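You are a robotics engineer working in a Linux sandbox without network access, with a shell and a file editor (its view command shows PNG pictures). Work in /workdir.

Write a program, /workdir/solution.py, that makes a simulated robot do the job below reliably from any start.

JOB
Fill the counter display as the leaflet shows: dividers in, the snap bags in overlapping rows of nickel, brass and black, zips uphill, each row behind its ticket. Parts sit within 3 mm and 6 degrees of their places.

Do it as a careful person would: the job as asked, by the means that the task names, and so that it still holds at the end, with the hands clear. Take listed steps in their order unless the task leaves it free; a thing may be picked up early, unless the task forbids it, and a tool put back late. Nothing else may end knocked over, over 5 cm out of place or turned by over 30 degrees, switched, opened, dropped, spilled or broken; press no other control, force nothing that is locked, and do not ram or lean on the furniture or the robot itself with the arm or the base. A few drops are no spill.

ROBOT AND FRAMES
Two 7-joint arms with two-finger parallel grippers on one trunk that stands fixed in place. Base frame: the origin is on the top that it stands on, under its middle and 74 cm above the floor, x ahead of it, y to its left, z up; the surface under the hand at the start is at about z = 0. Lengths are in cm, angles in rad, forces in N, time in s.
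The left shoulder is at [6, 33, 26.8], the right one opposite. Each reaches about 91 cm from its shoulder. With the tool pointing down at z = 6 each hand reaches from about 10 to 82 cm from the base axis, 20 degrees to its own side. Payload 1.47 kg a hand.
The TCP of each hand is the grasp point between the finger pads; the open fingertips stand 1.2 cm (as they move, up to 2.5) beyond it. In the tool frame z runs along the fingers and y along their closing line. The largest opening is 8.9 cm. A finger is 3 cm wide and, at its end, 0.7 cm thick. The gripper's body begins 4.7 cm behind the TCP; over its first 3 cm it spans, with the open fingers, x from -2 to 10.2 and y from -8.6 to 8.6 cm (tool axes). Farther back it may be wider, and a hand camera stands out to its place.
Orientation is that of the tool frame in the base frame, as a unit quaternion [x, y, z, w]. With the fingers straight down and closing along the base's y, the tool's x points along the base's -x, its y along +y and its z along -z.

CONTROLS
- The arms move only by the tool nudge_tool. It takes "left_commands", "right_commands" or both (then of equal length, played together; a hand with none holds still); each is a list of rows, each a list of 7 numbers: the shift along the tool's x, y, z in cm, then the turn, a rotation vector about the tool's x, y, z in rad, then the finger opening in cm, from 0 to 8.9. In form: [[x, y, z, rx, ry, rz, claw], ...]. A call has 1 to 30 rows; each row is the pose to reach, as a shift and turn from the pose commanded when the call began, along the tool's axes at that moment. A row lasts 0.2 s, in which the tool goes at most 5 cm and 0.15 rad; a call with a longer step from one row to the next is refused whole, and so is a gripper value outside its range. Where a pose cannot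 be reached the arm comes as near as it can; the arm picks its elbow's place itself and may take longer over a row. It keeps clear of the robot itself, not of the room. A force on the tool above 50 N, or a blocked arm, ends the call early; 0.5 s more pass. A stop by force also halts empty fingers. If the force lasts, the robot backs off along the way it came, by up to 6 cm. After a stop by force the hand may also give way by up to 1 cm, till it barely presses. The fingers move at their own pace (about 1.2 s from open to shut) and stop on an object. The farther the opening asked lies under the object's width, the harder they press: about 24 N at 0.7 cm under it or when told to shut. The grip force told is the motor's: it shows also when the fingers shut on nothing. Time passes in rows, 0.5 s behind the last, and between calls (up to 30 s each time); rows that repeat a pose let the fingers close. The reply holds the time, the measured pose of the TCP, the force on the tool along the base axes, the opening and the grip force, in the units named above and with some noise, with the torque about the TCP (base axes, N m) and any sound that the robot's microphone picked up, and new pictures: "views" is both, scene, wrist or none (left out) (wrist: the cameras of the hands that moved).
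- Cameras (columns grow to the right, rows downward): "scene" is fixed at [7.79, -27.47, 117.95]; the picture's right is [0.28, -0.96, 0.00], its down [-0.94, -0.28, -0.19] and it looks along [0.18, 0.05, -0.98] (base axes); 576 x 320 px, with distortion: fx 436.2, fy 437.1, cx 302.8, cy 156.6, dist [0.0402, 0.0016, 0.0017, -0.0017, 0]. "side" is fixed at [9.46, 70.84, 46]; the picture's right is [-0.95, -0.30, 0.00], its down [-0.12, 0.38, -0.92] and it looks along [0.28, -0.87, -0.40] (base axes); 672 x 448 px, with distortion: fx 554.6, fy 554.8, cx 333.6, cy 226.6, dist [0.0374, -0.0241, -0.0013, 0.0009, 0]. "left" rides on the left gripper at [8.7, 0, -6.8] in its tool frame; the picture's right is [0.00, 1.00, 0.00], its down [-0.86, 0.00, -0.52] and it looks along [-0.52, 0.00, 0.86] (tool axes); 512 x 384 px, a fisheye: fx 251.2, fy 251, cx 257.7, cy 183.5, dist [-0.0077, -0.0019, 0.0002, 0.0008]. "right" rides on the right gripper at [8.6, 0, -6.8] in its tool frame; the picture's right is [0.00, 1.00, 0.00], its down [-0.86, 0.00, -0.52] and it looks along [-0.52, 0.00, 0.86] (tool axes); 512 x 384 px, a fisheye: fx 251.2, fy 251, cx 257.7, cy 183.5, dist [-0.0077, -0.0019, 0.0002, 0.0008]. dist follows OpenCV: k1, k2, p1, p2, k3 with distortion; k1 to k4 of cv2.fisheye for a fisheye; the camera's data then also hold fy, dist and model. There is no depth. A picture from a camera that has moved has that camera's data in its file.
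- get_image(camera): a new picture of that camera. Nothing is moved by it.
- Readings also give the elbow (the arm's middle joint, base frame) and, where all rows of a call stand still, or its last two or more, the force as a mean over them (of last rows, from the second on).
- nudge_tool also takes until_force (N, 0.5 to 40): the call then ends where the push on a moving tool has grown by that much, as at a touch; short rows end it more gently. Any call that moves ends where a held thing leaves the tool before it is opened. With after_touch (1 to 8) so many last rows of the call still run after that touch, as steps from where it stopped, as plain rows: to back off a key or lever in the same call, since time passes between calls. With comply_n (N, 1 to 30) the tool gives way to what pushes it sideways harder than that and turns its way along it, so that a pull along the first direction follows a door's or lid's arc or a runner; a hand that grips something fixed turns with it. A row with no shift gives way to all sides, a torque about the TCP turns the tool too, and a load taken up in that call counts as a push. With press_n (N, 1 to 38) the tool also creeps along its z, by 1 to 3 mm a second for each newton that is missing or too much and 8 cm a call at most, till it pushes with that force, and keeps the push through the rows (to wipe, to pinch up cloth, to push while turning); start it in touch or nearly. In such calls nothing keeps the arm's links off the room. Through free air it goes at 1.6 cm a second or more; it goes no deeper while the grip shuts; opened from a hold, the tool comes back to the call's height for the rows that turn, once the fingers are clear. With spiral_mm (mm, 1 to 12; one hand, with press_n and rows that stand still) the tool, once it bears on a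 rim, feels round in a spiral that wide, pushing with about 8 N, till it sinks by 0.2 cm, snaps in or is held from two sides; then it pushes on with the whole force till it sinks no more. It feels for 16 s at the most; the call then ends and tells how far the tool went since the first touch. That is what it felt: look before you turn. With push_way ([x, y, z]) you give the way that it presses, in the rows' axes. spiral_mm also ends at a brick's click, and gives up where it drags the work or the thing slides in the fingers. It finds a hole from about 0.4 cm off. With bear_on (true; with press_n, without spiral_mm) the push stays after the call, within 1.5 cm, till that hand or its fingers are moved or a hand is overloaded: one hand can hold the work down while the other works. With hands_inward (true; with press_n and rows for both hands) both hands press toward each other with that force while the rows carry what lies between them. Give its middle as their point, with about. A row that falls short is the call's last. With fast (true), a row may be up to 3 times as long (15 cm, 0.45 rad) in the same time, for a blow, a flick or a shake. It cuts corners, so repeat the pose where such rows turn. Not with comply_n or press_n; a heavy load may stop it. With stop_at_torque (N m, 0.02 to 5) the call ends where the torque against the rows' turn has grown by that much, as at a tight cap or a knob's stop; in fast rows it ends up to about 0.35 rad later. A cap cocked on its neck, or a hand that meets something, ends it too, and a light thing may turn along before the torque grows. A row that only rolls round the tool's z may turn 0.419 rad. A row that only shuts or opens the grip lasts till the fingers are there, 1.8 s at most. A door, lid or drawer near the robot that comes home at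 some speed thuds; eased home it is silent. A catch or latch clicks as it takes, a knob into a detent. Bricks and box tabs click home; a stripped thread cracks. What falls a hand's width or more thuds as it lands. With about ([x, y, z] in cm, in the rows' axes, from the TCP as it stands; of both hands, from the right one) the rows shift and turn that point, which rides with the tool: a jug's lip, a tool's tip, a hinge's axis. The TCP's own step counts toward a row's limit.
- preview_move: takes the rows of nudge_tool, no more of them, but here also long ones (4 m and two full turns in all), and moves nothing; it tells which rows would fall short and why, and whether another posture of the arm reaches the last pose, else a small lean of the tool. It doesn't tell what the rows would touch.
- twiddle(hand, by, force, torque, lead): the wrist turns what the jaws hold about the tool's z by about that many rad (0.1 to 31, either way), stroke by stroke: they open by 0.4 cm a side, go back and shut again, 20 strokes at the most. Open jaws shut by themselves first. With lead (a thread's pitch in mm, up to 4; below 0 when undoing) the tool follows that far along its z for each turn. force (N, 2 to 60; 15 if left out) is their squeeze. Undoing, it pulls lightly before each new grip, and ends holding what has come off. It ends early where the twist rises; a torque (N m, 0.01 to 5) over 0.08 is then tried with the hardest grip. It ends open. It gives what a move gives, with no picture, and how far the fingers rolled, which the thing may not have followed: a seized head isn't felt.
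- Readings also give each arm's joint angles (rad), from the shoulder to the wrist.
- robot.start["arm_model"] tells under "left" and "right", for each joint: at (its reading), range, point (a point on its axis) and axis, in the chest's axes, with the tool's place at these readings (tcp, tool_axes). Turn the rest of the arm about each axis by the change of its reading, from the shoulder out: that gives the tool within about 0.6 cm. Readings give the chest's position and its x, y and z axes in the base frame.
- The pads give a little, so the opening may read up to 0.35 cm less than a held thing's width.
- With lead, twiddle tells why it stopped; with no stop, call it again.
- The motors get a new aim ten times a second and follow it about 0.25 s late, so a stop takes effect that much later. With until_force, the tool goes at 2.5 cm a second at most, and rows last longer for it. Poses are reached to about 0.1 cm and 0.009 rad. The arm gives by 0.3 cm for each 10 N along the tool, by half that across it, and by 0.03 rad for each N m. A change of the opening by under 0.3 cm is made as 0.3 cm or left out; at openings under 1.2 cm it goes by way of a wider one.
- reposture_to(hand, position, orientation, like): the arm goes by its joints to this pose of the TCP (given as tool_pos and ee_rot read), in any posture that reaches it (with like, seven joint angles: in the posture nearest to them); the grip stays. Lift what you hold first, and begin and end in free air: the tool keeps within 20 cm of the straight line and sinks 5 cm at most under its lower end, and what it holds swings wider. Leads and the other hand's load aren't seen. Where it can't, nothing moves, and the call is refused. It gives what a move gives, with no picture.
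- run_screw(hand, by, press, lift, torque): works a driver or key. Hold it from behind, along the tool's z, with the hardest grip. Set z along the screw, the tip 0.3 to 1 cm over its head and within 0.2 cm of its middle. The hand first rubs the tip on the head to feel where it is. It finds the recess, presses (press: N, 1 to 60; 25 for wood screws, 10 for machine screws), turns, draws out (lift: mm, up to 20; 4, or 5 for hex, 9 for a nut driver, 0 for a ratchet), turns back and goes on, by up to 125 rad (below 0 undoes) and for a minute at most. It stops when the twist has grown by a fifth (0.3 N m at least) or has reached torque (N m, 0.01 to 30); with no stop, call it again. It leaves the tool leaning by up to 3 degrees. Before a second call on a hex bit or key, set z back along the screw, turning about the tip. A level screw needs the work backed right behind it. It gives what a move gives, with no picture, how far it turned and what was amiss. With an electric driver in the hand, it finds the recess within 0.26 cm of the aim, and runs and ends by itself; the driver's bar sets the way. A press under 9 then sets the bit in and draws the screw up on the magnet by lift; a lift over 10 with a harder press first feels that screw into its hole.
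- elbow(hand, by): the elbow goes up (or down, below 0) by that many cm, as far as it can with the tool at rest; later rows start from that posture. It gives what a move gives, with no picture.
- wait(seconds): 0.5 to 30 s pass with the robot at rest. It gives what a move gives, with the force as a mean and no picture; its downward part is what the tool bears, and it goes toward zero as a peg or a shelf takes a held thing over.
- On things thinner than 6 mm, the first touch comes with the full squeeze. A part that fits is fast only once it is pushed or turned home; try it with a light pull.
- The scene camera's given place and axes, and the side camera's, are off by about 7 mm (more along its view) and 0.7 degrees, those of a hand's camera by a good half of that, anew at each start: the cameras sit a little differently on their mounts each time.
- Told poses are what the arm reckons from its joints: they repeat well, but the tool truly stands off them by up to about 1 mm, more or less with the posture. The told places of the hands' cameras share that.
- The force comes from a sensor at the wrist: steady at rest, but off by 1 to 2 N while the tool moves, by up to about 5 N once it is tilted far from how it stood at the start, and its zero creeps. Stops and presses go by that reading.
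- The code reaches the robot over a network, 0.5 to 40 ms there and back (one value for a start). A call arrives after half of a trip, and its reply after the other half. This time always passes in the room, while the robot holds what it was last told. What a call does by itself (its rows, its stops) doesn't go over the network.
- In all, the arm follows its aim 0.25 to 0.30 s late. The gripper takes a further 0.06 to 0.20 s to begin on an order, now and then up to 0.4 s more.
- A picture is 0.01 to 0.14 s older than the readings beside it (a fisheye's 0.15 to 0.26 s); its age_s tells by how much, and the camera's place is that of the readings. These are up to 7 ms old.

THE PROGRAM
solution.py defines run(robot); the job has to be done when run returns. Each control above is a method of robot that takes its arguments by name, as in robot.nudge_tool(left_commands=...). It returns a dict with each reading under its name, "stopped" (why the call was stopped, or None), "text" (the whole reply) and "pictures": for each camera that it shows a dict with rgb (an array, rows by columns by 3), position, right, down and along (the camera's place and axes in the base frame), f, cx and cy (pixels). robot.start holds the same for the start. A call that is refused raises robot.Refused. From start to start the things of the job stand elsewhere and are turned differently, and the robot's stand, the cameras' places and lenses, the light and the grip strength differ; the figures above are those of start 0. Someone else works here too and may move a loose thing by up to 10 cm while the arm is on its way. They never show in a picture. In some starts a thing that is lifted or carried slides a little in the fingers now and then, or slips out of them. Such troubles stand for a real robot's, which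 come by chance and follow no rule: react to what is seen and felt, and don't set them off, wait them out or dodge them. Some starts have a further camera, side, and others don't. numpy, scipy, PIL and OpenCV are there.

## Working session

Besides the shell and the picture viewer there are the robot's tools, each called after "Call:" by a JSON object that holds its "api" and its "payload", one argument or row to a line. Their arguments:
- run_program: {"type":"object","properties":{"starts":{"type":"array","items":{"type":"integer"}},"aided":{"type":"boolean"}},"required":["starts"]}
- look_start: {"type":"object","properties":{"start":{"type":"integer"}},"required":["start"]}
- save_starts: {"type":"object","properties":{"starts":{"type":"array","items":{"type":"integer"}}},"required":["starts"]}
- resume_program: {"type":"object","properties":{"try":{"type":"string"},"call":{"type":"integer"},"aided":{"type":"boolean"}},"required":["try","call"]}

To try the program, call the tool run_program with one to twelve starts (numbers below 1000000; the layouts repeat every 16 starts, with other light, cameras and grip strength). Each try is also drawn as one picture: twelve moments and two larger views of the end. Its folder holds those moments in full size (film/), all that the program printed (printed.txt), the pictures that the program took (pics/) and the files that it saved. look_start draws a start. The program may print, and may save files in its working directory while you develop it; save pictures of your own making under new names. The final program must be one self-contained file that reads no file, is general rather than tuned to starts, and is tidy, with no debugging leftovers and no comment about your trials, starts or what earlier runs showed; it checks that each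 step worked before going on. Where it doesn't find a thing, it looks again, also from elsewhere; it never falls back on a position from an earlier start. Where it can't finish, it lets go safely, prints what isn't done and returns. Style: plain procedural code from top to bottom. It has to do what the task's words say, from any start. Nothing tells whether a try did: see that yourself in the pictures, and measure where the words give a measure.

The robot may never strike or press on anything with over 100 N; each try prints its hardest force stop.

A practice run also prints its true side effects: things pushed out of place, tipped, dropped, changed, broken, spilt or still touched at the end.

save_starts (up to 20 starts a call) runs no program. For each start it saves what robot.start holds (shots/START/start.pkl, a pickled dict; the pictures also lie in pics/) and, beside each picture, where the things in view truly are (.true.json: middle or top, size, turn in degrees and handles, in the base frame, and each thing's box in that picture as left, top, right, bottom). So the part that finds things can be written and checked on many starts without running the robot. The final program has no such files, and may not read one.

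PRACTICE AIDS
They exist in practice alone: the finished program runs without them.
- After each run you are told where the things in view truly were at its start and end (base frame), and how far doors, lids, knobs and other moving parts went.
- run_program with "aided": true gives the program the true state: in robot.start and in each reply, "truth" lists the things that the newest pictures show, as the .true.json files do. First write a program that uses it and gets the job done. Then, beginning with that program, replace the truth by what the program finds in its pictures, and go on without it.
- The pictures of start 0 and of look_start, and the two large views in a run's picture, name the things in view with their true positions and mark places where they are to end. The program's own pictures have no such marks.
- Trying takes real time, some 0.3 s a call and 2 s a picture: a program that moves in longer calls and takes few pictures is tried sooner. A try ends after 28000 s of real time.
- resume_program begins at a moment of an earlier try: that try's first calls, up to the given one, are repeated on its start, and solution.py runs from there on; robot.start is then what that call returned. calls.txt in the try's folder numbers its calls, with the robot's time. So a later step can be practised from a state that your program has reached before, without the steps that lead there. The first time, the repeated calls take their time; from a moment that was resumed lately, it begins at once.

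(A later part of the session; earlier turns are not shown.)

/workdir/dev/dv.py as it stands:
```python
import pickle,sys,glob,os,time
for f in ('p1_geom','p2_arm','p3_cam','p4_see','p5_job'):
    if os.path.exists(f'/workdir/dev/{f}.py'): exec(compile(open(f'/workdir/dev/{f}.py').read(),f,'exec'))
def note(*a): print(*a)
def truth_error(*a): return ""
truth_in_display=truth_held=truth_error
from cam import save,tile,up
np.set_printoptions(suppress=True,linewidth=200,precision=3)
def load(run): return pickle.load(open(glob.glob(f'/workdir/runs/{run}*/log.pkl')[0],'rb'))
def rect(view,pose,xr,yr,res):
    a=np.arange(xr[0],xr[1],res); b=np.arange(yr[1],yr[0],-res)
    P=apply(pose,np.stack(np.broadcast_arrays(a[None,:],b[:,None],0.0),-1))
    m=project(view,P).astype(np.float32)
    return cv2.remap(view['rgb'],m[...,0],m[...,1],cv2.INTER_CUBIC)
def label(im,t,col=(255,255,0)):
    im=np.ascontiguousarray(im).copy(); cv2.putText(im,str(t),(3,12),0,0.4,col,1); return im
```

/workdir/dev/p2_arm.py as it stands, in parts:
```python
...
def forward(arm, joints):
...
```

```bash
cd /workdir/runs; cat 012_start9/notes.txt | cut -c1-190; echo; cat 012_start4/notes.txt | cut -c1-190
```

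```text
[2|18] leaflet 0.90 [ 60.10 -27.43   0.00] -87.0
[2|18] leaflet 0.63 [ 57.30 -89.73   0.00] -90.0
[6|38] calibrated 5 [-0.17 -0.32  0.58  0.01 -0.00 -0.00] [ 33.80 -19.41   0.00] -87.62641855770487
[6|38] guesses divider None ['0.93 (41,-46)', '0.81 (44,-46)', '0.63 (41,-49)', '0.54 (41,-43)', '0.52 (41,-52)', '0.48 (44,-54)']
[7|43]   plate 1.15 0.94 15 [ 40.88 -46.02   0.01] err [-0.21  0.04] -0.2
[7|43] divider at [ 40.88 -46.02   0.00] plan (np.float64(0.39), array([ 0.00,  0.00, -1.00]), array([-0.36, -0.18,  0.00,  2.53,  0.00,  0.79,  1.15])) t 43.3
[8|48]   plate 1.13 1.00 16 [ 40.89 -45.91   0.01] err [-0.11  0.02] -0.3
[8|53]   gripped 0.29 25.2 [-0.1, 0.3, 0.1]
[9|57]   held 1.00 21 [0.14 0.03 0.46] [-0.00  0.00  0.05] 0.29 TRUE [ 0.11 -0.02  0.00] tilt 0
[10|59]   held 1.00 21 [-0.03  0.00 -0.18] [-0.00  0.00  0.01] 0.29 TRUE [-0.07 -0.04 -0.40] tilt 0
[10|59]   display 1.00 [ 33.77 -19.45   0.07] [  0.07  -0.07 -87.58]
[10|59]   correct [-0.07  0.03  1.75] [-0.00  0.09 -0.04]
[11|62]   held 1.00 21 [ 0.00 -0.00  0.01] [ 0.00  0.00 -0.03] 0.29 TRUE [-0.01 -0.08 -0.27] tilt 0
[11|62]   display 1.00 [ 33.82 -19.48   0.08] [  0.11  -0.06 -87.55]
[11|62]   correct [0.04 0.04 0.79] [ 0.03  0.02 -0.06]
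[11|63]   insert (0, 0) -0.2 4.7 None short 0.00 [-0.3, 0.1, 0.0] [-0.01, -0.05, 0.01]
[11|65]   insert (0, 0) -0.2 3.0 None short 0.00 [-0.1, 0.0, -0.1] [0.01, -0.02, 0.01]
[11|66]   insert (0, 0) 0.08 3.0 None short 0.00 [-0.1, 0.1, 0.0] [-0.01, -0.03, 0.01]
[11|69]   insert (0, 0) 0.03 0 stopped in row 11 (right hand): the forc short 0.13 [-0.1, 0.2, 0.7] [-0.03, 0.02, 0.01]
[12|73]   display 1.00 [ 33.90 -19.44   0.13] [  0.11  -0.13 -87.72]
[12|73]   misfit 1.00 [-0.05 -0.02  0.13] [-0.30 -0.29  0.00] TRUE [-4.07  0.86  2.90] yaw 180 tilt 0
[12|73] guesses divider None ['0.81 (44,-46)', '0.48 (44,-54)']
[13|79]   plate 1.15 0.94 15 [ 44.47 -45.60   0.01] err [-0.10  0.04] -0.2
[13|79] divider at [ 44.47 -45.60   0.00] plan (np.float64(0.42), array([ 0.00,  0.00, -1.00]), array([-0.32, -0.08,  0.00,  2.42,  0.00,  0.80,  1.19])) t 79.2
[14|84]   plate 1.12 1.00 16 [ 44.42 -45.60   0.01] err [-0.10  0.08] -0.1
[14|89]   gripped 0.29 24.6 [-0.3, -0.1, 0.2]
[15|92]   held 1.00 21 [0.00 0.04 0.27] [-0.01  0.00  0.05] 0.29 TRUE [0.00 0.02 0.00] tilt 0
[16|95]   held 1.00 21 [-0.04  0.01 -0.25] [-0.00  0.00  0.00] 0.29 TRUE [ 0.05 -0.04 -0.33] tilt 0
[16|95]   display 1.00 [ 33.85 -19.40   0.08] [ -0.05  -0.35 -87.83]
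[16|95]   correct [-0.10 -0.07  1.78] [-0.24  0.03  0.11]
[17|97]   held 1.00 21 [-0.00 -0.00  0.00] [ 0.00 -0.00 -0.00] 0.29 TRUE [0.10 0.01 0.00] tilt 0
[17|97]   display 1.00 [ 33.81 -19.40   0.07] [ -0.24  -0.38 -87.87]
[17|97]   correct [-0.03 -0.01  0.80] [-0.14 -0.11  0.03]
[17|99]   insert (0, 0) -0.2 4.7 None short 0.00 [-0.4, -0.1, 0.0] [0.01, -0.07, 0.01]
[17|101]   insert (0, 0) -0.2 3.0 None short 0.00 [-0.4, 0.0, 0.2] [0.01, -0.06, 0.01]
[17|102]   insert (0, 0) 0.08 3.0 None short -0.00 [-0.6, 0.1, 0.3] [0.0, -0.05, 0.01]
[17|105]   insert (0, 0) 0.03 0 stopped in row 12 (right hand): the forc short 0.13 [-0.2, 0.0, 1.0] [-0.02, 0.0, 0.01]
[18|110]   display 1.00 [ 33.90 -19.42   0.10] [ -0.14  -0.04 -87.65]
[18|110]   misfit 1.00 [-0.05 -0.00  0.19] [-0.18 -0.42  0.03] TRUE [4.14 0.93 2.90] yaw 180 tilt 0
[18|110] guesses nickel bag None ['0.94 (48,9)', '0.93 (11,-5)', '0.93 (20,-57)', '0.61 (19,6)', '0.56 (42,18)', '0.56 (17,-48)', '0.53 (26,-74)', '0.50 (34,33)', '0.50 (40,-74)', '0.42 (34,
[19|116]   pile 0.71 [48.41  8.51  0.00] err [-0.01 -1.03] 0.0
[19|116]   flap 0.002 0.045 shine 1.14
[19|116] nickel bag at [48.41  8.51  0.00] plan (np.float64(1.44), array([-0.00, -0.37, -0.93]), array([ 0.71,  0.92,  0.00,  1.01,  0.15,  1.57, -2.76])) t 115.6
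[20|124]   pile 0.71 [48.39  8.56  0.00] err [-0.06 -1.03] -1.0
[20|130]   gripped 4.8 15.1 [-0.7, -0.6, 2.8]
[21|133]   held 0.62 [-0.10  0.05  0.00] 4.8 TRUE [ 0.04  0.04 -0.10] tilt 1
[22|137]   held 0.55 [ 0.05 -0.10  0.00] 4.8 TRUE [ 0.01 -0.03 -0.16] tilt 22
[22|137]   display 1.00 [ 33.70 -19.31   0.08] [ -0.09   0.18 -87.80]
[22|137]   correct [0.09 0.09 2.97] [-0.17  0.11  0.15]
[22|140]   laid None 0.0 [-0.5, 0.1, 0.1]
[22|141]   opened [-0.3, 0.1, 0.2]
[23|144]   display 1.00 [ 33.78 -19.40   0.15] [ -0.22   0.26 -87.42]
[23|144]   misfit 0.66 [-0.15  0.00 -0.00] [ 0.00 -0.00 -1.00] TRUE [-8.21  6.58  3.20] yaw -1 tilt 22
[23|144] guesses brass bag None ['0.92 (22,-39)', '0.92 (35,4)', '0.73 (14,17)', '0.51 (42,26)', '0.48 (30,26)', '0.42 (39,26)']
[24|149]   pile 0.71 [ 22.23 -39.35   0.00] err [-0.01 -0.88] 3.0
[24|149]   flap 0.009 0.062 shine 0.77
[24|149] brass bag at [ 22.23 -39.35   0.00] plan (np.float64(2.15), array([ 0.00, -0.19, -0.98]), array([ 1.30, -0.59, -1.31,  2.64,  2.50, -0.99, -2.49])) t 149.1
[25|156]   pile 0.58 [ 22.02 -39.38   0.00] err [ 0.05 -1.08] -2.0
[25|162]   gripped 4.8 15.7 [-0.4, 0.0, 0.6]
[26|165]   held 0.23 [-0.05  0.35  0.00] 4.8 TRUE [ 0.01  0.10 -0.10] tilt 1
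[26|165] REFUSED reposture_to it found no way there; nothing moved [-0.34 -0.78  0.00  3.01 -0.03  1.11 -0.14] [-0.18 -0.41  1.08  2.82  2.27 -0.23 -1.37] [ 35.82 -23.22  12.06]
[26|167] REFUSED reposture_to it found no way there; nothing moved [ 0.36 -1.15 -0.26  3.06 -0.50  1.23  0.71] [ 1.74  0.49 -1.61  2.22 -2.50 -0.84  2.86] [ 39.16 -19.16  15.00]
[27|170]   held 0.26 [-0.10 -0.05  0.00] 4.77 TRUE [ 0.00 -0.34 -0.29] tilt 25
[27|170]   display 1.00 [ 33.77 -19.39   0.08] [ -0.07   0.14 -87.77]
[27|170]   correct [-0.56  0.03  2.98] [-0.05  0.17  0.35]
[27|174]   laid stopped in row 9 (right hand): the force 0.26474587838839714 [-0.9, -0.3, 0.5]
[27|175]   opened [-0.4, 0.0, 0.2]
[28|178]   display 1.00 [ 33.79 -19.37   0.09] [ -0.11   0.16 -87.69]
[28|178]   misfit 0.67 [-0.00  0.20  0.00] [ 0.00 -0.00  1.00] TRUE [-0.04  6.51  3.20] yaw -0 tilt 22
[28|178] guesses black bag None ['0.64 (11,-6)', '0.62 (20,-57)', '0.90 (19,6)', '0.86 (17,-48)', '0.86 (42,18)', '0.23 (26,-74)', '0.20 (40,-74)', '0.20 (34,33)', '0.13 (29,-75)', '0.13 (47
[29|184]   pile 0.65 [18.93  5.79  0.00] err [-0.07 -1.01] 0.0
[29|184]   flap -0.002 0.060 shine 0.45
[29|184] black bag at [18.93  5.79  0.00] plan (np.float64(1.89), array([ 0.00, -0.19, -0.98]), array([1.16, 0.03, 0.00, 2.41, 0.27, 0.76, 1.19])) t 184.0
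[30|191]   pile 0.47 [18.64  5.65  0.00] err [ 0.13 -1.26] -3.0
[30|197]   gripped 4.8 16.0 [-0.4, -0.1, 0.5]
[31|200]   held 0.42 [-0.10  0.25  0.00] 4.8 TRUE [ 0.02  0.21 -0.10] tilt 1
[31|203] REFUSED reposture_to it found no way there; nothing moved [ 1.39 -0.88 -0.35  2.92 -1.00  0.81  2.01] [ 1.99  0.24 -1.98  2.16 -2.85 -0.90  2.96] [ 39.59 -27.39  21.00]

[2|18] leaflet 0.92 [ 62.20 -17.39   0.00] -87.0
[2|18] leaflet 0.63 [ 57.30 -85.99   0.00] -93.0
[6|38] calibrated 5 [ 0.29  0.44 -0.59 -0.00  0.01  0.00] [ 27.59 -19.48   0.00] 179.68958523102617
[6|38] guesses divider None ['0.97 (45,-46)', '0.95 (41,-47)', '0.50 (42,-55)', '0.49 (45,-54)', '0.46 (41,33)', '0.42 (47,-58)', '0.42 (43,-38)']
[7|43]   plate 1.15 1.00 16 [ 44.59 -45.79   0.02] err [-0.08  0.03] -0.2
[7|43] divider at [ 44.59 -45.79   0.00] plan (np.float64(0.47), array([ 0.00,  0.00, -1.00]), array([-0.32, -0.07,  0.00,  2.42,  0.00,  0.80, -2.08])) t 42.9
[8|51]   plate 1.13 1.00 16 [ 44.58 -45.56  -0.00] err [ 0.14 -0.00] -0.4
[8|57]   gripped 0.29 24.8 [-0.1, 0.2, 0.4]
[9|60]   held 1.00 13 [-0.53 -0.06  3.89] [ 0.01 -0.00 -0.03] 0.29 TRUE [-0.04 -0.01  0.00] tilt 0
[10|63]   held 1.00 21 [ 0.43  0.05 -3.50] [-0.01  0.01  0.07] 0.29 TRUE [ 0.40  0.12 -3.90] tilt 1
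[10|63]   display 0.96 [ 27.55 -19.43   0.05] [ -0.13  -0.15 179.50]
[10|63]   correct [-0.40  0.00 -1.56] [-0.08  0.10  0.26]
[11|66]   held 1.00 21 [ 0.02  0.01 -0.16] [-0.00 -0.00 -0.03] 0.29 TRUE [-0.04  0.07 -0.36] tilt 1
[11|66]   display 0.96 [ 27.51 -19.40   0.02] [ -0.19  -0.15 179.73]
[11|66]   correct [ 0.02 -0.03  0.67] [-0.03  0.00 -0.27]
[11|67]   insert (0, 0) -0.2 4.7 None short 0.00 [-0.3, -0.2, 0.2] [0.03, -0.04, 0.0]
[11|69]   insert (0, 0) -0.2 3.0 None short 0.00 [-0.1, 0.1, 0.2] [-0.01, -0.01, 0.0]
[11|70]   insert (0, 0) 0.08 3.0 None short 0.00 [-0.4, 1.9, 0.6] [0.03, -0.07, 0.01]
[11|73]   insert (0, 0) 0.03 0 stopped in row 11 (right hand): the forc short 0.13 [0.0, 0.1, 1.1] [0.06, 0.0, -0.04]
[12|77]   display 0.93 [ 27.62 -19.39   0.00] [ -0.25   0.06 179.67]
[12|77]   misfit 1.00 [0.05 0.01 0.00] [0.09 0.03 0.01] TRUE [-4.11  0.88  2.90] yaw -180 tilt 0
[12|77] guesses divider None ['0.96 (41,-47)', '0.50 (42,-55)', '0.46 (41,33)', '0.43 (40,-44)']
[13|83]   plate 1.13 0.94 15 [ 41.11 -46.21   0.01] err [ 0.07 -0.12] -0.2
[13|83] divider at [ 41.11 -46.21   0.00] plan (np.float64(1.23), array([ 0.00,  0.00, -1.00]), array([-0.36, -0.17,  0.00,  2.52,  0.00,  0.79, -2.12])) t 83.4
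[14|88]   plate 1.12 1.00 16 [ 41.05 -46.21  -0.01] err [ 0.08 -0.06] -0.4
[14|93]   gripped 0.29 24.7 [-0.1, 0.1, 0.4]
[15|96]   held 0.86 18 [-0.15 -0.01  0.63] [ 0.00 -0.00 -0.01] 0.29 TRUE [-0.08  0.06  0.00] tilt 1
[15|98] REFUSED reposture_to it found no way there; nothing moved [-0.39 -0.62  0.27  3.03 -0.49  0.33 -1.93] [-0.78 -0.58  1.06  2.62 -2.50 -0.93 -1.78] [ 23.47 -20.41  12.66]
[16|104]   held 1.00 21 [ 0.05  0.01 -0.34] [-0.00 -0.00  0.03] 0.29 TRUE [ 0.04  0.03 -0.59] tilt 1
[16|104]   display 1.00 [ 27.53 -19.40  -0.02] [ -0.02  -0.29 179.55]
[16|104]   correct [-0.03  0.09  1.67] [-0.14 -0.22  0.15]
[17|106]   held 1.00 21 [ 0.01  0.01 -0.08] [-0.00 -0.00 -0.02] 0.29 TRUE [ 0.02  0.01 -0.28] tilt 1
[17|106]   display 1.00 [ 27.58 -19.39  -0.00] [  0.33  -0.54 179.39]
[17|106]   correct [-0.02 -0.06  0.69] [-0.23 -0.16  0.14]
[17|108]   insert (0, 0) -0.2 4.7 None short 0.00 [0.0, -0.2, 0.1] [0.02, 0.01, 0.0]
[17|110]   insert (0, 0) -0.2 3.0 None short -0.00 [0.2, 0.1, -0.1] [-0.02, 0.03, 0.0]
[17|110]   insert (0, 0) 0.08 3.0 None short 0.00 [0.0, 0.1, -0.1] [-0.02, -0.02, 0.01]
[17|114]   insert (0, 0) 0.03 0 stopped in row 11 (right hand): the forc short 0.08 [0.0, 0.3, 0.5] [0.03, 0.03, 0.02]
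[18|118]   display 1.00 [ 27.66 -19.40  -0.01] [ -0.18  -0.77 179.69]
[18|118]   misfit 1.00 [0.02 0.01 0.00] [-0.03  0.01 -0.26] TRUE [4.10 0.82 2.90] yaw -1 tilt 0
[18|118] guesses nickel bag None ['0.96 (19,-2)', '0.90 (37,10)', '0.88 (20,-58)', '0.57 (17,-46)', '0.51 (44,19)', '0.49 (12,6)', '0.52 (26,-75)', '0.52 (40,-74)', '0.46 (39,-66)', '0.43 (2
[19|123]   pile 0.71 [19.06 -1.95  0.00] err [ 0.00 -0.94] -1.0
[19|123]   flap 0.002 0.033 shine 0.95
[19|123] nickel bag at [19.06 -1.95  0.00] plan (np.float64(0.77), array([ 0.00, -0.19, -0.98]), array([ 1.08, -0.16,  0.00,  2.60,  0.23,  0.81,  0.88])) t 123.1
[20|128]   pile 0.56 [18.96 -1.86  0.00] err [-0.10 -1.04] -4.0
[20|134]   gripped 4.76 15.7 [-0.5, -0.6, 3.4]
[21|138]   held 0.40 [0.05 0.20 0.00] 4.76 TRUE [ 0.13 -0.05 -0.10] tilt 1
[22|141]   held 0.54 [ 0.05 -0.90 -0.00] 4.76 TRUE [ 0.06 -0.13 -0.09] tilt 22
[22|141]   display 1.00 [ 27.52 -19.38   0.09] [  0.04  -0.74 179.61]
[22|141]   correct [0.32 0.14 2.70] [-0.15  0.02  0.04]
[22|144]   laid None -8.881784197001252e-16 [0.2, 0.1, 0.4]
[22|146]   opened [0.0, -0.1, 0.3]
[23|149]   display 1.00 [ 27.62 -19.44  -0.01] [  0.03  -0.58 179.63]
[23|149]   misfit 0.53 [ 0.40 -0.60  0.00] [-0.00 -0.00  5.00] TRUE [-8.14  6.55  3.20] yaw 0 tilt 22
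[23|149] guesses brass bag None ['0.97 (20,-38)', '0.93 (37,-3)', '0.82 (20,20)', '0.56 (45,27)', '0.53 (30,26)', '0.52 (35,27)', '0.45 (31,33)', '0.44 (28,35)']
[24|153]   pile 0.69 [ 20.20 -38.05   0.00] err [ 0.12 -0.96] 2.0
[24|153]   flap 0.003 0.085 shine 0.97
[24|153] brass bag at [ 20.20 -38.05   0.00] plan (np.float64(2.02), array([ 0.00, -0.19, -0.98]), array([-1.67, -0.78,  1.13,  2.76, -2.50, -0.97,  1.51])) t 153.3
[25|158]   pile 0.65 [ 20.13 -37.97   0.00] err [ 0.03 -0.99] -1.0
[25|158]   flap 0.008 0.083 shine 1.01
[25|158] brass bag at [ 20.13 -37.97   0.00] plan (np.float64(2.01), array([ 0.00, -0.19, -0.98]), array([-1.68, -0.78,  1.14,  2.76, -2.50, -0.97,  1.55])) t 158.4
[26|164]   pile 0.66 [ 20.21 -38.01   0.00] err [ 0.10 -0.94] -1.0
[26|164]   flap 0.011 0.080 shine 0.86
[26|164] brass bag at [ 20.21 -38.01   0.00] plan (np.float64(2.01), array([ 0.00, -0.19, -0.98]), array([-1.68, -0.78,  1.14,  2.76, -2.50, -0.97,  1.55])) t 163.6
[27|170]   pile 0.74 [37.04 -2.50  0.00] err [-0.00 -0.79] 2.0
[27|170]   flap 0.007 0.037 shine 0.80
[27|170] brass bag at [37.04 -2.50  0.00] plan (np.float64(0.64), array([ 0.00,  0.00, -1.00]), array([ 0.78,  0.08,  0.00,  2.35, -0.00,  0.71,  0.48])) t 170.0
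[28|175]   pile 0.69 [36.86 -2.45  0.00] err [-0.10 -0.94] -1.0
[28|181]   gripped 4.8 12.9 [-0.1, 0.0, 0.7]
[29|184]   held 0.33 [0.00 0.15 0.00] 4.8 TRUE [ 0.08 -0.05 -0.10] tilt 1
[29|184] STOP reposture_to stopped (right hand): the held thing left the tool; the commanded pose is now the measured one
[29|184] TEXT heard: thud
```

```bash
cd /workdir/runs; cat 012_start1/notes.txt | cut -c1-170
```

```text
[2|15] leaflet 0.93 [ 65.70 -20.08   0.00] -87.0
[2|15] leaflet 0.65 [ 56.60 -85.88   0.00] -93.0
[6|29] calibrated 5 [ 0.16  0.05  0.40 -0.01 -0.01 -0.00] [ 35.79 -19.65   0.00] 19.28493952048852
[6|29] guesses divider None ['1.00 (46,-50)', '0.95 (49,-51)', '0.60 (45,-59)', '0.57 (48,-59)', '0.49 (46,-53)', '0.46 (47,-76)', '0.46 (31,-63)']
[7|36]   plate 1.13 1.00 16 [ 46.03 -50.67   0.02] err [-0.06 -0.13] -0.5
[7|36] divider at [ 46.03 -50.67   0.00] plan (np.float64(0.31), array([ 0.00,  0.00, -1.00]), array([-0.42,  0.02,  0.00,  2.31, -0.00,  0.81, -1.93])) t 35.6
[8|40]   plate 1.15 0.94 15 [ 45.99 -50.62   0.01] err [-0.02 -0.09] -0.4
[8|46]   gripped 0.29 16.9 [0.1, -0.1, 0.1]
[9|49]   held 0.90 19 [ 0.04 -0.02  0.20] [ 0.00  0.00 -0.30] 0.29 TRUE [0.02 0.09 0.00] tilt 0
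[10|52]   held 1.00 21 [ 0.03  0.00 -0.20] [-0.00  0.00 -0.00] 0.29 TRUE [-0.06  0.02 -0.20] tilt 0
[10|52]   display 0.97 [ 35.77 -19.69   0.04] [-0.23 -0.07 19.18]
[10|52]   correct [-0.04 -0.04  1.77] [-0.03 -0.24  0.11]
[11|54]   held 1.00 21 [ 0.00 -0.00 -0.01] [0.00 0.00 0.01] 0.29 TRUE [-0.00  0.08 -0.03] tilt 0
[11|54]   display 1.00 [ 35.83 -19.73   0.05] [-0.39 -0.11 19.09]
[11|54]   correct [-0.05  0.05  0.78] [-0.01 -0.16  0.10]
[11|56]   insert (0, 0) -0.2 4.7 None short 0.00 [-0.2, -0.3, -0.2] [0.05, -0.02, 0.0]
[11|58]   insert (0, 0) -0.2 3.0 None short 0.00 [-0.1, -0.1, -0.2] [0.02, -0.02, 0.0]
[11|59]   insert (0, 0) 0.08 3.0 None short 0.00 [-0.2, -0.3, -0.4] [0.05, -0.03, 0.0]
[11|60]   insert (0, 0) 0.03 0 stopped in row 6 (right hand): the force short 1.80 [-0.3, -0.1, -0.2] [0.06, -0.03, -0.01]
[12|64]   held 1.00 21 [ 0.00  0.01 -0.03] [-0.00  0.00 -0.05] 0.29 TRUE [-0.08 -0.03  0.05] tilt 0
[12|64]   display 1.00 [ 35.76 -19.68   0.06] [-0.26 -0.03 19.52]
[12|64]   correct [ 0.13 -0.05 -0.04] [ 0.02 -0.25 -0.48]
[13|65]   held 1.00 21 [-0.01 -0.00  0.05] [0.00 0.00 0.04] 0.29 TRUE [-0.08 -0.02  0.05] tilt 0
[13|65]   display 1.00 [ 35.75 -19.72   0.00] [-0.41 -0.03 19.47]
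[13|65]   correct [-0.01 -0.03  0.91] [ 0.03 -0.15  0.08]
[13|67]   insert (0, 0) -0.2 4.7 None short 0.00 [-0.2, -0.2, -0.2] [0.03, -0.03, 0.0]
[13|69]   insert (0, 0) -0.2 3.0 None short 0.00 [0.0, -0.2, -0.1] [0.04, -0.04, -0.02]
[13|70]   insert (0, 0) 0.08 3.0 None short 0.00 [-0.1, -0.3, -0.1] [0.05, -0.01, 0.0]
[13|73]   insert (0, 0) 0.03 0 stopped in row 12 (right hand): the forc short 0.11 [0.0, -0.3, 0.2] [0.07, -0.01, 0.0]
[14|78]   display 1.00 [ 35.81 -19.67   0.05] [-0.42 -0.11 19.28]
[14|78]   misfit 1.00 [ 0.04 -0.01  0.15] [0.06 0.33 0.17] TRUE [4.12 0.89 2.90] yaw 1 tilt 0
[14|78] guesses divider None ['0.97 (49,-51)', '0.57 (48,-59)', '0.47 (31,-63)', '0.46 (47,-76)']
[15|84]   plate 1.14 1.00 16 [ 49.59 -50.94   0.02] err [-0.14  0.01] -0.8
[15|84] divider at [ 49.59 -50.94   0.00] plan (np.float64(0.42), array([ 0.00,  0.00, -1.00]), array([-0.39,  0.13,  0.00,  2.18, -0.00,  0.84, -1.90])) t 83.9
[16|89]   plate 1.14 1.00 16 [ 49.62 -50.81   0.02] err [-0.00 -0.02] -0.4
[16|94]   gripped 0.29 17.2 [-0.3, -0.2, -0.2]
[17|98]   held 0.86 18 [-0.01 -0.02  0.24] [ 0.00  0.00 -0.29] 0.29 TRUE [ 0.00  0.02 -0.10] tilt 0
[18|101]   held 0.95 20 [ 0.05  0.00 -0.30] [-0.00  0.00  0.00] 0.29 TRUE [-0.03  0.01 -0.24] tilt 1
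[18|101]   display 1.00 [ 35.85 -19.70   0.04] [-0.28 -0.13 19.20]
[18|101]   correct [-0.08  0.02  1.71] [-0.05  0.14  0.09]
[19|103]   held 1.00 21 [-0.00 -0.00 -0.01] [0.00 0.00 0.00] 0.29 TRUE [-0.08  0.07 -0.03] tilt 1
[19|103]   display 1.00 [ 35.87 -19.67   0.04] [-0.07 -0.11 19.09]
[19|103]   correct [0.02 0.03 0.78] [-0.01  0.21  0.11]
[19|104]   insert (0, 0) -0.2 4.7 None short 0.00 [-0.1, -0.2, -0.4] [0.03, -0.02, 0.01]
[19|106]   insert (0, 0) -0.2 3.0 None short 0.00 [-0.2, -0.3, -0.3] [0.04, -0.02, 0.02]
[19|107]   insert (0, 0) 0.08 3.0 None short 0.00 [-0.4, -0.4, -0.6] [0.05, -0.01, 0.03]
[19|108]   insert (0, 0) 0.03 0 stopped in row 2 (right hand): the force short 2.94 [-0.2, -0.6, -0.3] [0.03, -0.01, 0.02]
[20|111]   held 1.00 21 [ 0.00  0.00 -0.01] [-0.00  0.00 -0.00] 0.29 TRUE [-0.00  0.07  0.07] tilt 0
[20|111]   display 1.00 [ 35.95 -19.68   0.05] [-0.19 -0.32 18.96]
[20|111]   correct [-0.01  0.05  0.00] [-0.28 -0.24  0.13]
[21|112]   held 1.00 21 [-0.01  0.00  0.03] [-0.00  0.00 -0.02] 0.29 TRUE [-0.02  0.04  0.07] tilt 1
[21|112]   display 1.00 [ 35.85 -19.69   0.03] [-0.07 -0.18 18.85]
[21|112]   correct [ 0.03 -0.08  0.84] [0.12 0.15 0.09]
[21|114]   insert (0, 0) -0.2 4.7 None short 0.00 [-0.4, -0.3, -0.2] [0.05, -0.05, 0.01]
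[21|116]   insert (0, 0) -0.2 3.0 None short 0.00 [-0.2, -0.4, -0.3] [0.06, -0.02, 0.0]
[21|117]   insert (0, 0) 0.08 3.0 None short 0.00 [-0.2, -0.6, -0.3] [0.09, -0.03, 0.0]
[21|120]   insert (0, 0) 0.03 0 stopped in row 12 (right hand): the forc short 0.20 [-0.3, -0.3, 0.3] [0.13, 0.0, 0.02]
[22|124]   display 1.00 [ 35.86 -19.65   0.05] [-0.29 -0.18 19.20]
[22|124]   misfit 0.94 [-0.09 -0.01  0.10] [ 0.10  0.18 -0.03] TRUE [-4.13  0.91  2.90] yaw -0 tilt 0
[22|124] guesses nickel bag None ['0.94 (18,-56)', '0.94 (18,1)', '0.92 (37,9)', '0.59 (21,10)', '0.59 (21,-48)', '0.49 (36,17)', '0.75 (34,33)', '0.53 (26,-74)', '0.52 (
[23|130]   pile 0.76 [ 17.92 -56.41   0.00] err [ 0.14 -0.97] 0.0
[23|130]   flap 0.010 0.019 shine 0.84
[24|139]   pile 0.66 [ 17.95 -56.26   0.00] err [-0.01 -0.96] -1.0
[24|139]   flap 0.012 0.050 shine 1.07
[24|139] nickel bag at [ 17.95 -56.26   0.00] plan (np.float64(1.44), array([ 0.00,  0.00, -1.00]), array([ 0.63, -0.46, -1.45,  2.48,  2.50, -0.83, -0.19])) t 138.8
[24|140] REFUSED reposture_to it found no way there; nothing moved [-0.68 -0.41  0.01  2.87 -0.56  0.90  2.24] [-0.34 -0.65 -0.29  3.10  1.89 -0.37  0.62] [ 18.47 -55.90 
[25|143]   pile 0.60 [ 17.65 -56.21   0.00] err [-0.01 -1.26] -0.0
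[25|149]   gripped 4.8 14.3 [-0.4, 0.2, 3.4]
[26|152]   held 0.45 [0.00 0.25 0.00] 4.75 TRUE [-0.07  0.15 -0.10] tilt 1
[27|156]   held 0.40 [ 0.00 -0.55  0.00] 4.75 TRUE [-0.08  0.01 -0.09] tilt 21
[27|156]   display 1.00 [ 35.85 -19.64   0.09] [-0.10  0.08 19.32]
[27|156]   correct [0.56 0.01 2.68] [-0.26 -0.23 -0.03]
[27|159]   laid None 1.7763568394002505e-15 [-0.1, -0.5, -0.1]
[27|160]   opened [0.3, -0.1, -0.2]
[28|164]   display 1.00 [ 35.79 -19.63   0.01] [-0.05  0.00 19.18]
[28|164]   misfit 0.76 [0.10 0.15 0.00] [-0.00  0.00 -1.00] TRUE [-8.23  6.46  3.20] yaw -0 tilt 23
[28|164] guesses brass bag None ['0.88 (21,-41)', '0.84 (40,-0)', '0.78 (16,18)', '0.60 (30,26)', '0.50 (33,26)', '0.47 (39,26)', '0.46 (42,27)', '0.46 (36,26)']
[29|169]   pile 0.61 [ 21.14 -40.73   0.00] err [-0.10 -0.86] 1.0
[29|169]   flap 0.015 0.058 shine 0.85
[29|169] brass bag at [ 21.14 -40.73   0.00] plan (np.float64(1.51), array([ 0.00,  0.00, -1.00]), array([ 0.79, -0.60, -0.91,  2.81,  2.50, -0.85, -2.76])) t 169.1
[30|174]   pile 0.59 [ 20.99 -40.73   0.00] err [-0.10 -1.01] 1.0
[30|174]   flap 0.016 0.060 shine 0.83
[30|174] brass bag at [ 20.99 -40.73   0.00] plan (np.float64(1.52), array([ 0.00,  0.00, -1.00]), array([ 0.78, -0.61, -0.90,  2.81,  2.50, -0.85, -2.76])) t 174.5
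[31|180]   pile 0.59 [ 21.04 -40.73   0.00] err [-0.10 -0.96] 1.0
[31|180]   flap 0.014 0.060 shine 0.92
[31|180] brass bag at [ 21.04 -40.73   0.00] plan (np.float64(1.52), array([ 0.00,  0.00, -1.00]), array([ 0.78, -0.61, -0.90,  2.81,  2.50, -0.85, -2.76])) t 179.9
[32|187]   pile 0.66 [39.49  0.02  0.00] err [-0.09 -0.91] 2.0
[32|187]   flap -0.015 0.042 shine 0.75
[32|187] brass bag at [39.49  0.02  0.00] plan (np.float64(0.67), array([ 0.00,  0.00, -1.00]), array([ 0.78,  0.18,  0.00,  2.21, -0.00,  0.74,  0.66])) t 187.1
[33|193]   pile 0.65 [39.34 -0.00  0.00] err [-0.09 -1.06] -1.0
[33|199]   gripped 4.75 12.6 [-0.4, -0.6, 0.3]
[34|202]   held 0.33 [0.00 0.35 0.00] 4.8 TRUE [-0.03  0.07 -0.10] tilt 1
[35|207]   held 0.27 [-0.00  0.05  0.00] 4.8 TRUE [ 0.02 -0.27 -0.10] tilt 21
[35|207]   display 1.00 [ 35.77 -19.71   0.02] [-0.01  0.03 19.42]
[35|207]   correct [-1.24 -0.06  2.73] [ 0.11  0.04 -0.21]
[35|211]   laid stopped in row 10 (right hand): the forc -0.011823324840650962 [-0.5, -1.0, 0.3]
[35|212]   opened [-0.8, 0.1, 0.5]
[36|216]   display 1.00 [ 35.78 -19.78   0.11] [-0.28 -0.01 19.33]
[36|216]   misfit 0.49 [-0.15  0.20  0.00] [ 0.00  0.00 -3.00] TRUE [-0.02  6.58  3.20] yaw -0 tilt 21
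[36|216] guesses black bag None ['0.64 (18,1)', '0.62 (37,8)', '0.89 (21,-48)', '0.89 (21,10)', '0.79 (36,17)', '0.45 (34,33)', '0.24 (26,-74)', '0.23 (34,38)', '0.22 (40
[37|221]   pile 0.71 [ 20.98 -47.73   0.00] err [ 0.04 -0.92] 0.0
[37|221]   flap 0.006 0.052 shine 0.40
[37|221] black bag at [ 20.98 -47.73   0.00] plan (np.float64(1.22), array([ 0.00, -0.19, -0.98]), array([-0.66, -0.62,  0.00,  2.95, -0.14,  0.97, -0.55])) t 220.9
[38|226]   pile 0.61 [ 20.78 -47.67   0.00] err [-0.01 -1.12] -1.0
[38|232]   gripped 4.2 0.2 [-0.2, -0.8, 0.3]
[39|240]   pile 0.50 [ 14.99 -48.38   0.00] err [ 0.15 -0.97] 1.0
[39|240]   flap 0.002 0.043 shine 0.42
[39|240] black bag at [ 14.99 -48.38   0.00] plan (np.float64(1.44), array([ 0.00,  0.00, -1.00]), array([ 0.24, -0.58, -0.95,  2.78,  2.50, -0.84, -0.42])) t 239.5
[40|250]   pile 0.64 [ 14.54 -48.24   0.00] err [-0.10 -1.38] -3.0
[40|256]   gripped 4.84 14.6 [-0.4, -0.5, 1.1]
[41|259]   held 0.43 [-0.05  0.40  0.00] 4.84 TRUE [ 0.03  0.38 -0.10] tilt 0
[42|266]   held 0.39 [-0.00 -0.05  0.00] 4.8 TRUE [ 0.02 -0.02 -0.05] tilt 22
[42|266]   display 1.00 [ 35.66 -19.73   0.08] [-0.22  0.02 19.38]
[42|266]   correct [1.00 0.11 2.84] [-0.03 -0.07 -0.04]
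[42|270]   laid stopped in row 10 (right hand): the forc -0.006953138043006568 [-0.4, -0.9, 0.2]
[42|271]   opened [-0.8, -0.6, -0.3]
[43|274]   display 1.00 [ 35.64 -19.67   0.13] [-0.14  0.16 19.41]
[43|274]   misfit 0.70 [0.10 0.25 0.00] [ 0.00 -0.00 -1.00] TRUE [8.24 6.53 3.20] yaw 1 tilt 22
[43|274] guesses nickel bag None ['0.94 (18,1)', '0.92 (37,9)', '0.59 (21,10)', '0.58 (21,-47)', '0.49 (36,17)', '0.75 (34,33)', '0.54 (26,-74)', '0.52 (34,37)', '0.52 (4
[44|281]   pile 0.63 [18.07  0.77  0.00] err [ 0.13 -0.92] 0.0
[44|281]   flap 0.002 0.059 shine 1.06
[44|281] nickel bag at [18.07  0.77  0.00] plan (np.float64(1.36), array([ 0.00,  0.00, -1.00]), array([ 1.23, -0.15,  0.00,  2.62, -0.00,  0.68,  1.33])) t 281.4
[45|288]   pile 0.53 [17.73  0.91  0.00] err [ 0.03 -1.27] -3.0
[45|294]   gripped 4.88 18.3 [-0.6, -1.5, 3.2]
[46|298]   held 0.48 [0.05 0.40 0.00] 4.84 TRUE [ 0.01  0.29 -0.20] tilt 0
[47|303]   held 0.47 [ 0.05 -0.70  0.00] 4.84 TRUE [-0.02 -0.06 -0.12] tilt 22
[47|303]   display 1.00 [ 35.82 -19.67   0.02] [-0.05 -0.07 19.57]
[47|303]   correct [-0.56  0.15  2.88] [-0.16  0.05 -0.24]
[47|307]   laid None -1.7763568394002505e-15 [-0.1, -1.3, 0.9]
[47|308]   opened [0.3, -0.2, -0.9]
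[48|312]   display 0.98 [ 35.79 -19.66   0.07] [-0.11 -0.07 19.14]
[48|312]   misfit 0.53 [ 0.20 -0.35  0.00] [-0.00  0.00 -1.00] TRUE [-8.12  0.70  3.20] yaw -0 tilt 23
[48|312] guesses brass bag None ['0.89 (21,-41)', '0.78 (16,18)', '0.59 (30,26)', '0.49 (33,26)', '0.47 (39,26)', '0.47 (43,27)', '0.45 (36,26)']
[49|321]   pile 0.62 [ 21.14 -40.76   0.00] err [-0.07 -0.86] 1.0
[49|321]   flap 0.013 0.057 shine 0.80
[49|321] brass bag at [ 21.14 -40.76   0.00] plan (np.float64(1.49), array([ 0.00,  0.00, -1.00]), array([ 0.79, -0.60, -0.91,  2.81,  2.50, -0.85, -2.76])) t 320.8
[50|326]   pile 0.62 [ 21.14 -40.71   0.00] err [-0.12 -0.86] 1.0
[50|326]   flap 0.014 0.061 shine 0.86
[50|326] brass bag at [ 21.14 -40.71   0.00] plan (np.float64(1.49), array([ 0.00,  0.00, -1.00]), array([ 0.79, -0.60, -0.91,  2.81,  2.50, -0.85, -2.76])) t 326.2
[51|332]   pile 0.61 [ 21.04 -40.71   0.00] err [-0.12 -0.96] 0.0
[51|332]   flap 0.013 0.059 shine 0.93
[51|332] brass bag at [ 21.04 -40.71   0.00] plan (np.float64(1.47), array([ 0.00,  0.00, -1.00]), array([ 0.78, -0.61, -0.90,  2.81,  2.50, -0.85, -2.74])) t 331.5
[52|343]   pile 0.51 [15.89 17.64  0.00] err [-0.10 -0.92] 1.0
[52|343]   flap -0.007 0.099 shine 0.94
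[52|343] brass bag at [15.89 17.64  0.00] plan (np.float64(0.68), array([ 0.00,  0.00, -1.00]), array([ 1.38,  0.31,  0.00,  2.03, -0.00,  0.80, -1.75])) t 342.6
[53|346]   pile 0.43 [15.84 17.69  0.00] err [-0.15 -0.97] -3.0
[53|352]   gripped 4.84 14.4 [-0.3, -1.0, 0.8]
[54|355]   held 0.11 [-0.10 -0.00  0.00] 4.84 TRUE [ 0.00 -0.03 -0.10] tilt 0
[55|361]   held 0.19 [0.00 0.10 0.00] 4.8 TRUE [-0.11  0.05 -0.08] tilt 22
[55|361]   display 1.00 [ 35.61 -19.62   0.05] [ 0.06  0.09 18.98]
[55|361]   correct [1.16 0.14 2.84] [-0.06 -0.19  0.20]
[55|365]   laid None 8.881784197001252e-16 [-0.3, -1.3, 0.4]
[55|366]   opened [0.4, -0.7, 0.5]
[56|369]   display 1.00 [ 35.64 -19.59   0.01] [ 0.28  0.03 19.42]
[56|369]   misfit 0.41 [-0.05  0.25  0.00] [-0.00 -0.00  3.00] TRUE [-0.05  0.76  3.20] yaw -0 tilt 23
[56|369] guesses black bag None ['0.62 (37,8)', '0.90 (21,10)', '0.89 (21,-48)', '0.79 (36,17)', '0.45 (34,33)', '0.23 (26,-74)', '0.22 (40,-74)', '0.22 (34,38)', '0.15 (
[57|374]   pile 0.67 [20.79 10.16  0.00] err [-0.02 -1.11] 0.0
[57|374]   flap -0.002 0.039 shine 0.40
[57|374] black bag at [20.79 10.16  0.00] plan (np.float64(0.72), array([ 0.00,  0.00, -1.00]), array([ 1.24,  0.14,  0.00,  2.27, -0.00,  0.73, -1.95])) t 374.1
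[58|382]   pile 0.60 [20.49 10.10  0.00] err [ 0.03 -1.41] 1.0
[58|388]   gripped 4.8 14.1 [-0.6, -1.3, 0.9]
[59|391]   held 0.37 [0.00 0.45 0.00] 4.8 TRUE [-0.00  0.41 -0.10] tilt 1
[60|397]   held 0.36 [ 0.00 -0.10 -0.00] 4.8 TRUE [ 0.05 -0.02 -0.11] tilt 22
[60|397]   display 1.00 [ 35.54 -19.60   0.05] [ 0.23  0.07 19.36]
[60|397]   correct [1.03 0.10 2.75] [-0.02  0.05  0.07]
[60|400]   laid None -1.7763568394002505e-15 [-0.5, -1.4, 0.8]
[60|402]   opened [0.2, -0.8, -0.1]
[61|405]   display 1.00 [ 35.58 -19.60   0.07] [ 0.13  0.11 19.19]
[61|405]   misfit 0.54 [-0.05  0.25  0.00] [0.00 0.00 1.00] TRUE [8.11 0.78 3.20] yaw -0 tilt 22
[61|405] guesses nickel bag None ['0.92 (37,8)', '0.59 (21,-48)', '0.49 (36,17)', '0.74 (34,33)', '0.53 (26,-74)', '0.53 (34,38)', '0.52 (40,-74)', '0.45 (27,-65)', '0.43
[62|410]   pile 0.75 [36.58  8.60  0.00] err [-0.03 -1.02] -1.0
[62|410]   flap -0.001 0.021 shine 0.97
[62|410] nickel bag at [36.58  8.60  0.00] plan (np.float64(0.81), array([ 0.00,  0.00, -1.00]), array([ 0.94,  0.32,  0.00,  2.03, -0.00,  0.80, -2.22])) t 410.3
[63|419]   pile 0.69 [36.43  8.59  0.00] err [-0.03 -1.17] -2.0
[63|425]   gripped 4.84 15.0 [-0.9, -1.7, 2.6]
[64|428]   held 0.51 [-0.05  0.05  0.00] 4.84 TRUE [-0.01  0.17 -0.10] tilt 1
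[65|433]   held 0.39 [0.00 0.20 0.00] 4.8 TRUE [-0.08  0.20 -0.15] tilt 22
[65|433]   display 0.98 [ 35.69 -19.51   0.07] [ 0.34  0.15 19.31]
[65|433]   correct [ 1.34 -0.16  2.80] [-0.05 -0.21 -0.12]
[65|437]   laid stopped in row 9 (right hand): the force 0.07709786323415813 [-0.5, -1.6, 0.6]
[65|438]   opened [0.2, -1.0, -0.4]
[66|442]   display 0.97 [ 35.66 -19.55   0.03] [ 0.29  0.09 19.12]
[66|442]   misfit 0.49 [ 0.30 -0.05  0.00] [-0.00 -0.00  1.00] TRUE [-8.09 -5.03  3.20] yaw -0 tilt 22
[66|442] guesses brass bag None ['0.88 (21,-41)', '0.60 (30,26)', '0.49 (33,26)', '0.46 (41,27)', '0.45 (38,26)']
[67|448]   pile 0.59 [ 21.01 -40.75   0.00] err [-0.08 -0.99] 2.0
[67|448]   flap 0.004 0.079 shine 0.93
[67|448] brass bag at [ 21.01 -40.75   0.00] plan (np.float64(1.53), array([ 0.00,  0.00, -1.00]), array([ 0.78, -0.61, -0.90,  2.81,  2.50, -0.85, -2.78])) t 447.9
[68|453]   pile 0.61 [ 21.11 -40.80   0.00] err [-0.03 -0.89] 1.0
[68|453]   flap 0.016 0.061 shine 0.80
[68|453] brass bag at [ 21.11 -40.80   0.00] plan (np.float64(1.5), array([ 0.00,  0.00, -1.00]), array([ 0.78, -0.60, -0.91,  2.81,  2.50, -0.85, -2.76])) t 453.2
[69|458]   pile 0.61 [ 21.06 -40.80   0.00] err [-0.03 -0.94] 1.0
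[69|458]   flap 0.014 0.062 shine 0.81
[69|458] brass bag at [ 21.06 -40.80   0.00] plan (np.float64(1.5), array([ 0.00,  0.00, -1.00]), array([ 0.78, -0.61, -0.91,  2.81,  2.50, -0.85, -2.76])) t 458.5
[72|474] guesses brass bag (0, 0) ['0.88 (21,-41)']
[73|482]   pile 0.61 [ 21.09 -40.78   0.00] err [-0.06 -0.91] 3.0
[73|482]   flap 0.011 0.062 shine 0.85
[73|482] brass bag at [ 21.09 -40.78   0.00] plan (np.float64(1.57), array([ 0.00,  0.00, -1.00]), array([ 0.78, -0.60, -0.91,  2.81,  2.50, -0.85, -2.80])) t 482.2
[74|488]   pile 0.62 [ 21.04 -40.73   0.00] err [-0.11 -0.95] 1.0
[74|488]   flap 0.014 0.058 shine 0.84
[74|488] brass bag at [ 21.04 -40.73   0.00] plan (np.float64(1.5), array([ 0.00,  0.00, -1.00]), array([ 0.78, -0.61, -0.90,  2.81,  2.50, -0.85, -2.76])) t 488.1
[75|494]   pile 0.59 [ 21.09 -40.73   0.00] err [-0.11 -0.90] 1.0
[75|494]   flap 0.012 0.060 shine 0.85
[75|494] brass bag at [ 21.09 -40.73   0.00] plan (np.float64(1.49), array([ 0.00,  0.00, -1.00]), array([ 0.79, -0.61, -0.91,  2.81,  2.50, -0.85, -2.76])) t 493.5
[76|500] guesses brass bag (4, 28) ['0.60 (44,27)', '0.52 (32,27)', '0.48 (39,27)', '0.48 (36,27)']
[80|521] guesses brass bag (4, -28) ['0.73 (21,-41)']
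[81|529]   pile 0.62 [ 21.08 -40.73   0.00] err [-0.10 -0.91] 1.0
[81|529]   flap 0.012 0.057 shine 0.86
[81|529] brass bag at [ 21.08 -40.73   0.00] plan (np.float64(1.5), array([ 0.00,  0.00, -1.00]), array([ 0.79, -0.61, -0.91,  2.81,  2.50, -0.85, -2.76])) t 529.1
[82|534]   pile 0.61 [ 21.13 -40.68   0.00] err [-0.15 -0.86] 1.0
[82|534]   flap 0.013 0.065 shine 0.83
[82|534] brass bag at [ 21.13 -40.68   0.00] plan (np.float64(1.49), array([ 0.00,  0.00, -1.00]), array([ 0.79, -0.61, -0.91,  2.81,  2.50, -0.85, -2.76])) t 534.5
[83|540]   pile 0.60 [ 21.08 -40.73   0.00] err [-0.10 -0.91] 1.0
[83|540]   flap 0.013 0.063 shine 0.84
[83|540] brass bag at [ 21.08 -40.73   0.00] plan (np.float64(1.5), array([ 0.00,  0.00, -1.00]), array([ 0.79, -0.61, -0.91,  2.81,  2.50, -0.85, -2.76])) t 539.8
[83|541] REFUSED reposture_to it found no way there; nothing moved [ 0.03 -0.50  0.01  2.90 -0.36  1.09  2.55] [ 1.47  0.10  0.00  1.95 -0.51  1.11  1.71] [19.85 16.48 24
[84|547] guesses brass bag (-14, 36) []
[85|551] guesses brass bag (-14, -36) ['0.55 (33,-40)']
[86|555]   pile 0.71 [ 21.13 -40.72   0.00] err [-0.11 -0.86] -1.0
[86|555]   flap 0.006 0.033 shine 0.75
[86|555] brass bag at [ 21.13 -40.72   0.00] plan (np.float64(1.45), array([ 0.00,  0.00, -1.00]), array([ 0.79, -0.60, -0.91,  2.81,  2.50, -0.85, -2.72])) t 555.4
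[87|566]   pile 0.50 [ 21.09 -40.82   0.00] err [-0.01 -0.91] -2.0
[87|572]   gripped 4.84 16.6 [-0.8, -0.9, 0.8]
[88|575]   held 0.16 [0.00 0.10 0.00] 4.84 TRUE [-0.02 -0.09 -0.10] tilt 1
[88|576] REFUSED reposture_to it found no way there; nothing moved [ 0.90 -0.61 -1.02  2.74  2.45 -0.88 -2.69] [ 1.19 -1.21 -0.55  3.11  2.06 -1.23 -2.01] [ 25.84 -38.51 
[88|576] REFUSED reposture_to it found no way there; nothing moved [ 0.90 -0.61 -1.02  2.74  2.45 -0.88 -2.69] [-0.83  0.74  1.40  2.08  2.49 -1.35  1.18] [ 34.78 -28.83 
```

```bash
cd /workdir/dev
cat > a7.py <<'E'
exec(open('dv.py').read())
L=load('012_start1')
last=None
for i,l in enumerate(L):
    d=[(t['centre'],t['tilt'],t['foot_top_z']) for t in l['truth'] if t['name']=='row divider']
    if d!=last and i>20 and len(d)==2: print(i,round(l['t']),d); last=d
S=pickle.load(open('../runs/012_start1/st.pkl','rb'))
A=S['arms']['right']; print(A['range'].T); 
print(forward(A,np.zeros(7))); 
p,pts,ax=forward(A,np.array([0,-0.5,0,2.9,0,0.9,0])); print(p,pts-A['base'],ax)
E
python3 a7.py
```

```text
21 112 [([39.4, -17.5, 2.9], 0, [0.6, 5.2]), ([31.7, -20.2, 8.3], 1, [5.9, 10.7])]
22 124 [([39.4, -17.5, 2.9], 0, [0.6, 5.2]), ([31.6, -20.2, 2.9], 0, [0.6, 5.2])]
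28 164 [([39.3, -17.5, 2.9], 0, [0.6, 5.2]), ([31.6, -20.2, 2.9], 0, [0.6, 5.2])]
36 216 [([39.3, -17.5, 2.9], 0, [0.6, 5.2]), ([31.5, -20.2, 3.9], 4, [0.9, 6.8])]
43 274 [([39.2, -17.4, 3.8], 5, [0.6, 7.0]), ([31.5, -20.2, 3.8], 4, [0.9, 6.8])]
48 312 [([39.2, -17.4, 3.8], 5, [0.6, 7.0]), ([31.6, -20.1, 3.9], 4, [1.0, 6.9])]
56 369 [([39.3, -17.4, 3.8], 6, [0.6, 7.0]), ([31.4, -20.2, 4.0], 4, [1.0, 6.9])]
61 405 [([39.3, -17.4, 3.8], 5, [0.6, 7.0]), ([31.4, -20.2, 4.0], 4, [1.0, 6.9])]
66 442 [([39.2, -17.4, 3.8], 5, [0.6, 7.0]), ([31.5, -20.1, 3.5], 4, [0.6, 6.5])]
[[-3.054 -2.025 -3.054 -0.052 -3.054 -1.658 -3.054]
 [ 3.054  2.059  3.054  3.159  3.054  3.107  3.054]]
((array([ -4.093, -33.024, 115.04 ]), array([[-1., -0., -0.],
       [ 0., -1.,  0.],
       [-0.,  0.,  1.]])), array([[  6.01 , -33.02 ,  26.8  ],
       [  6.01 , -33.02 ,  26.8  ],
       [  6.011, -33.021,  56.105],
       [ 11.263, -33.025,  56.104],
       [  3.51 , -33.019,  90.355],
       [  3.51 , -33.019,  90.355],
       [ -4.093, -33.024, 100.06 ]]), array([[ 0.,  0.,  1.],
       [-0.,  1.,  0.],
       [ 0., -0.,  1.],
       [ 0.,  1., -0.],
       [ 0.,  0.,  1.],
       [ 0.,  1., -0.],
       [-0.,  0.,  1.]]))
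(array([ 29.038, -33.026,   9.441]), array([[ 0.987,  0.   , -0.158],
       [ 0.   , -1.   ,  0.   ],
       [-0.158, -0.   , -0.987]])) [[  0.      0.     26.8  ]
 [  0.      0.     26.8  ]
 [-14.049  -0.002  52.518]
 [ -9.439  -0.005  55.035]
 [ 19.413  -0.     35.016]
 [ 19.413  -0.     35.016]
 [ 25.391  -0.006  24.233]] [[ 0.     0.     1.   ]
 [-0.     1.     0.   ]
 [-0.479 -0.     0.878]
 [ 0.     1.     0.   ]
 [ 0.675  0.    -0.737]
 [-0.     1.     0.   ]
 [-0.158  0.    -0.987]]
```

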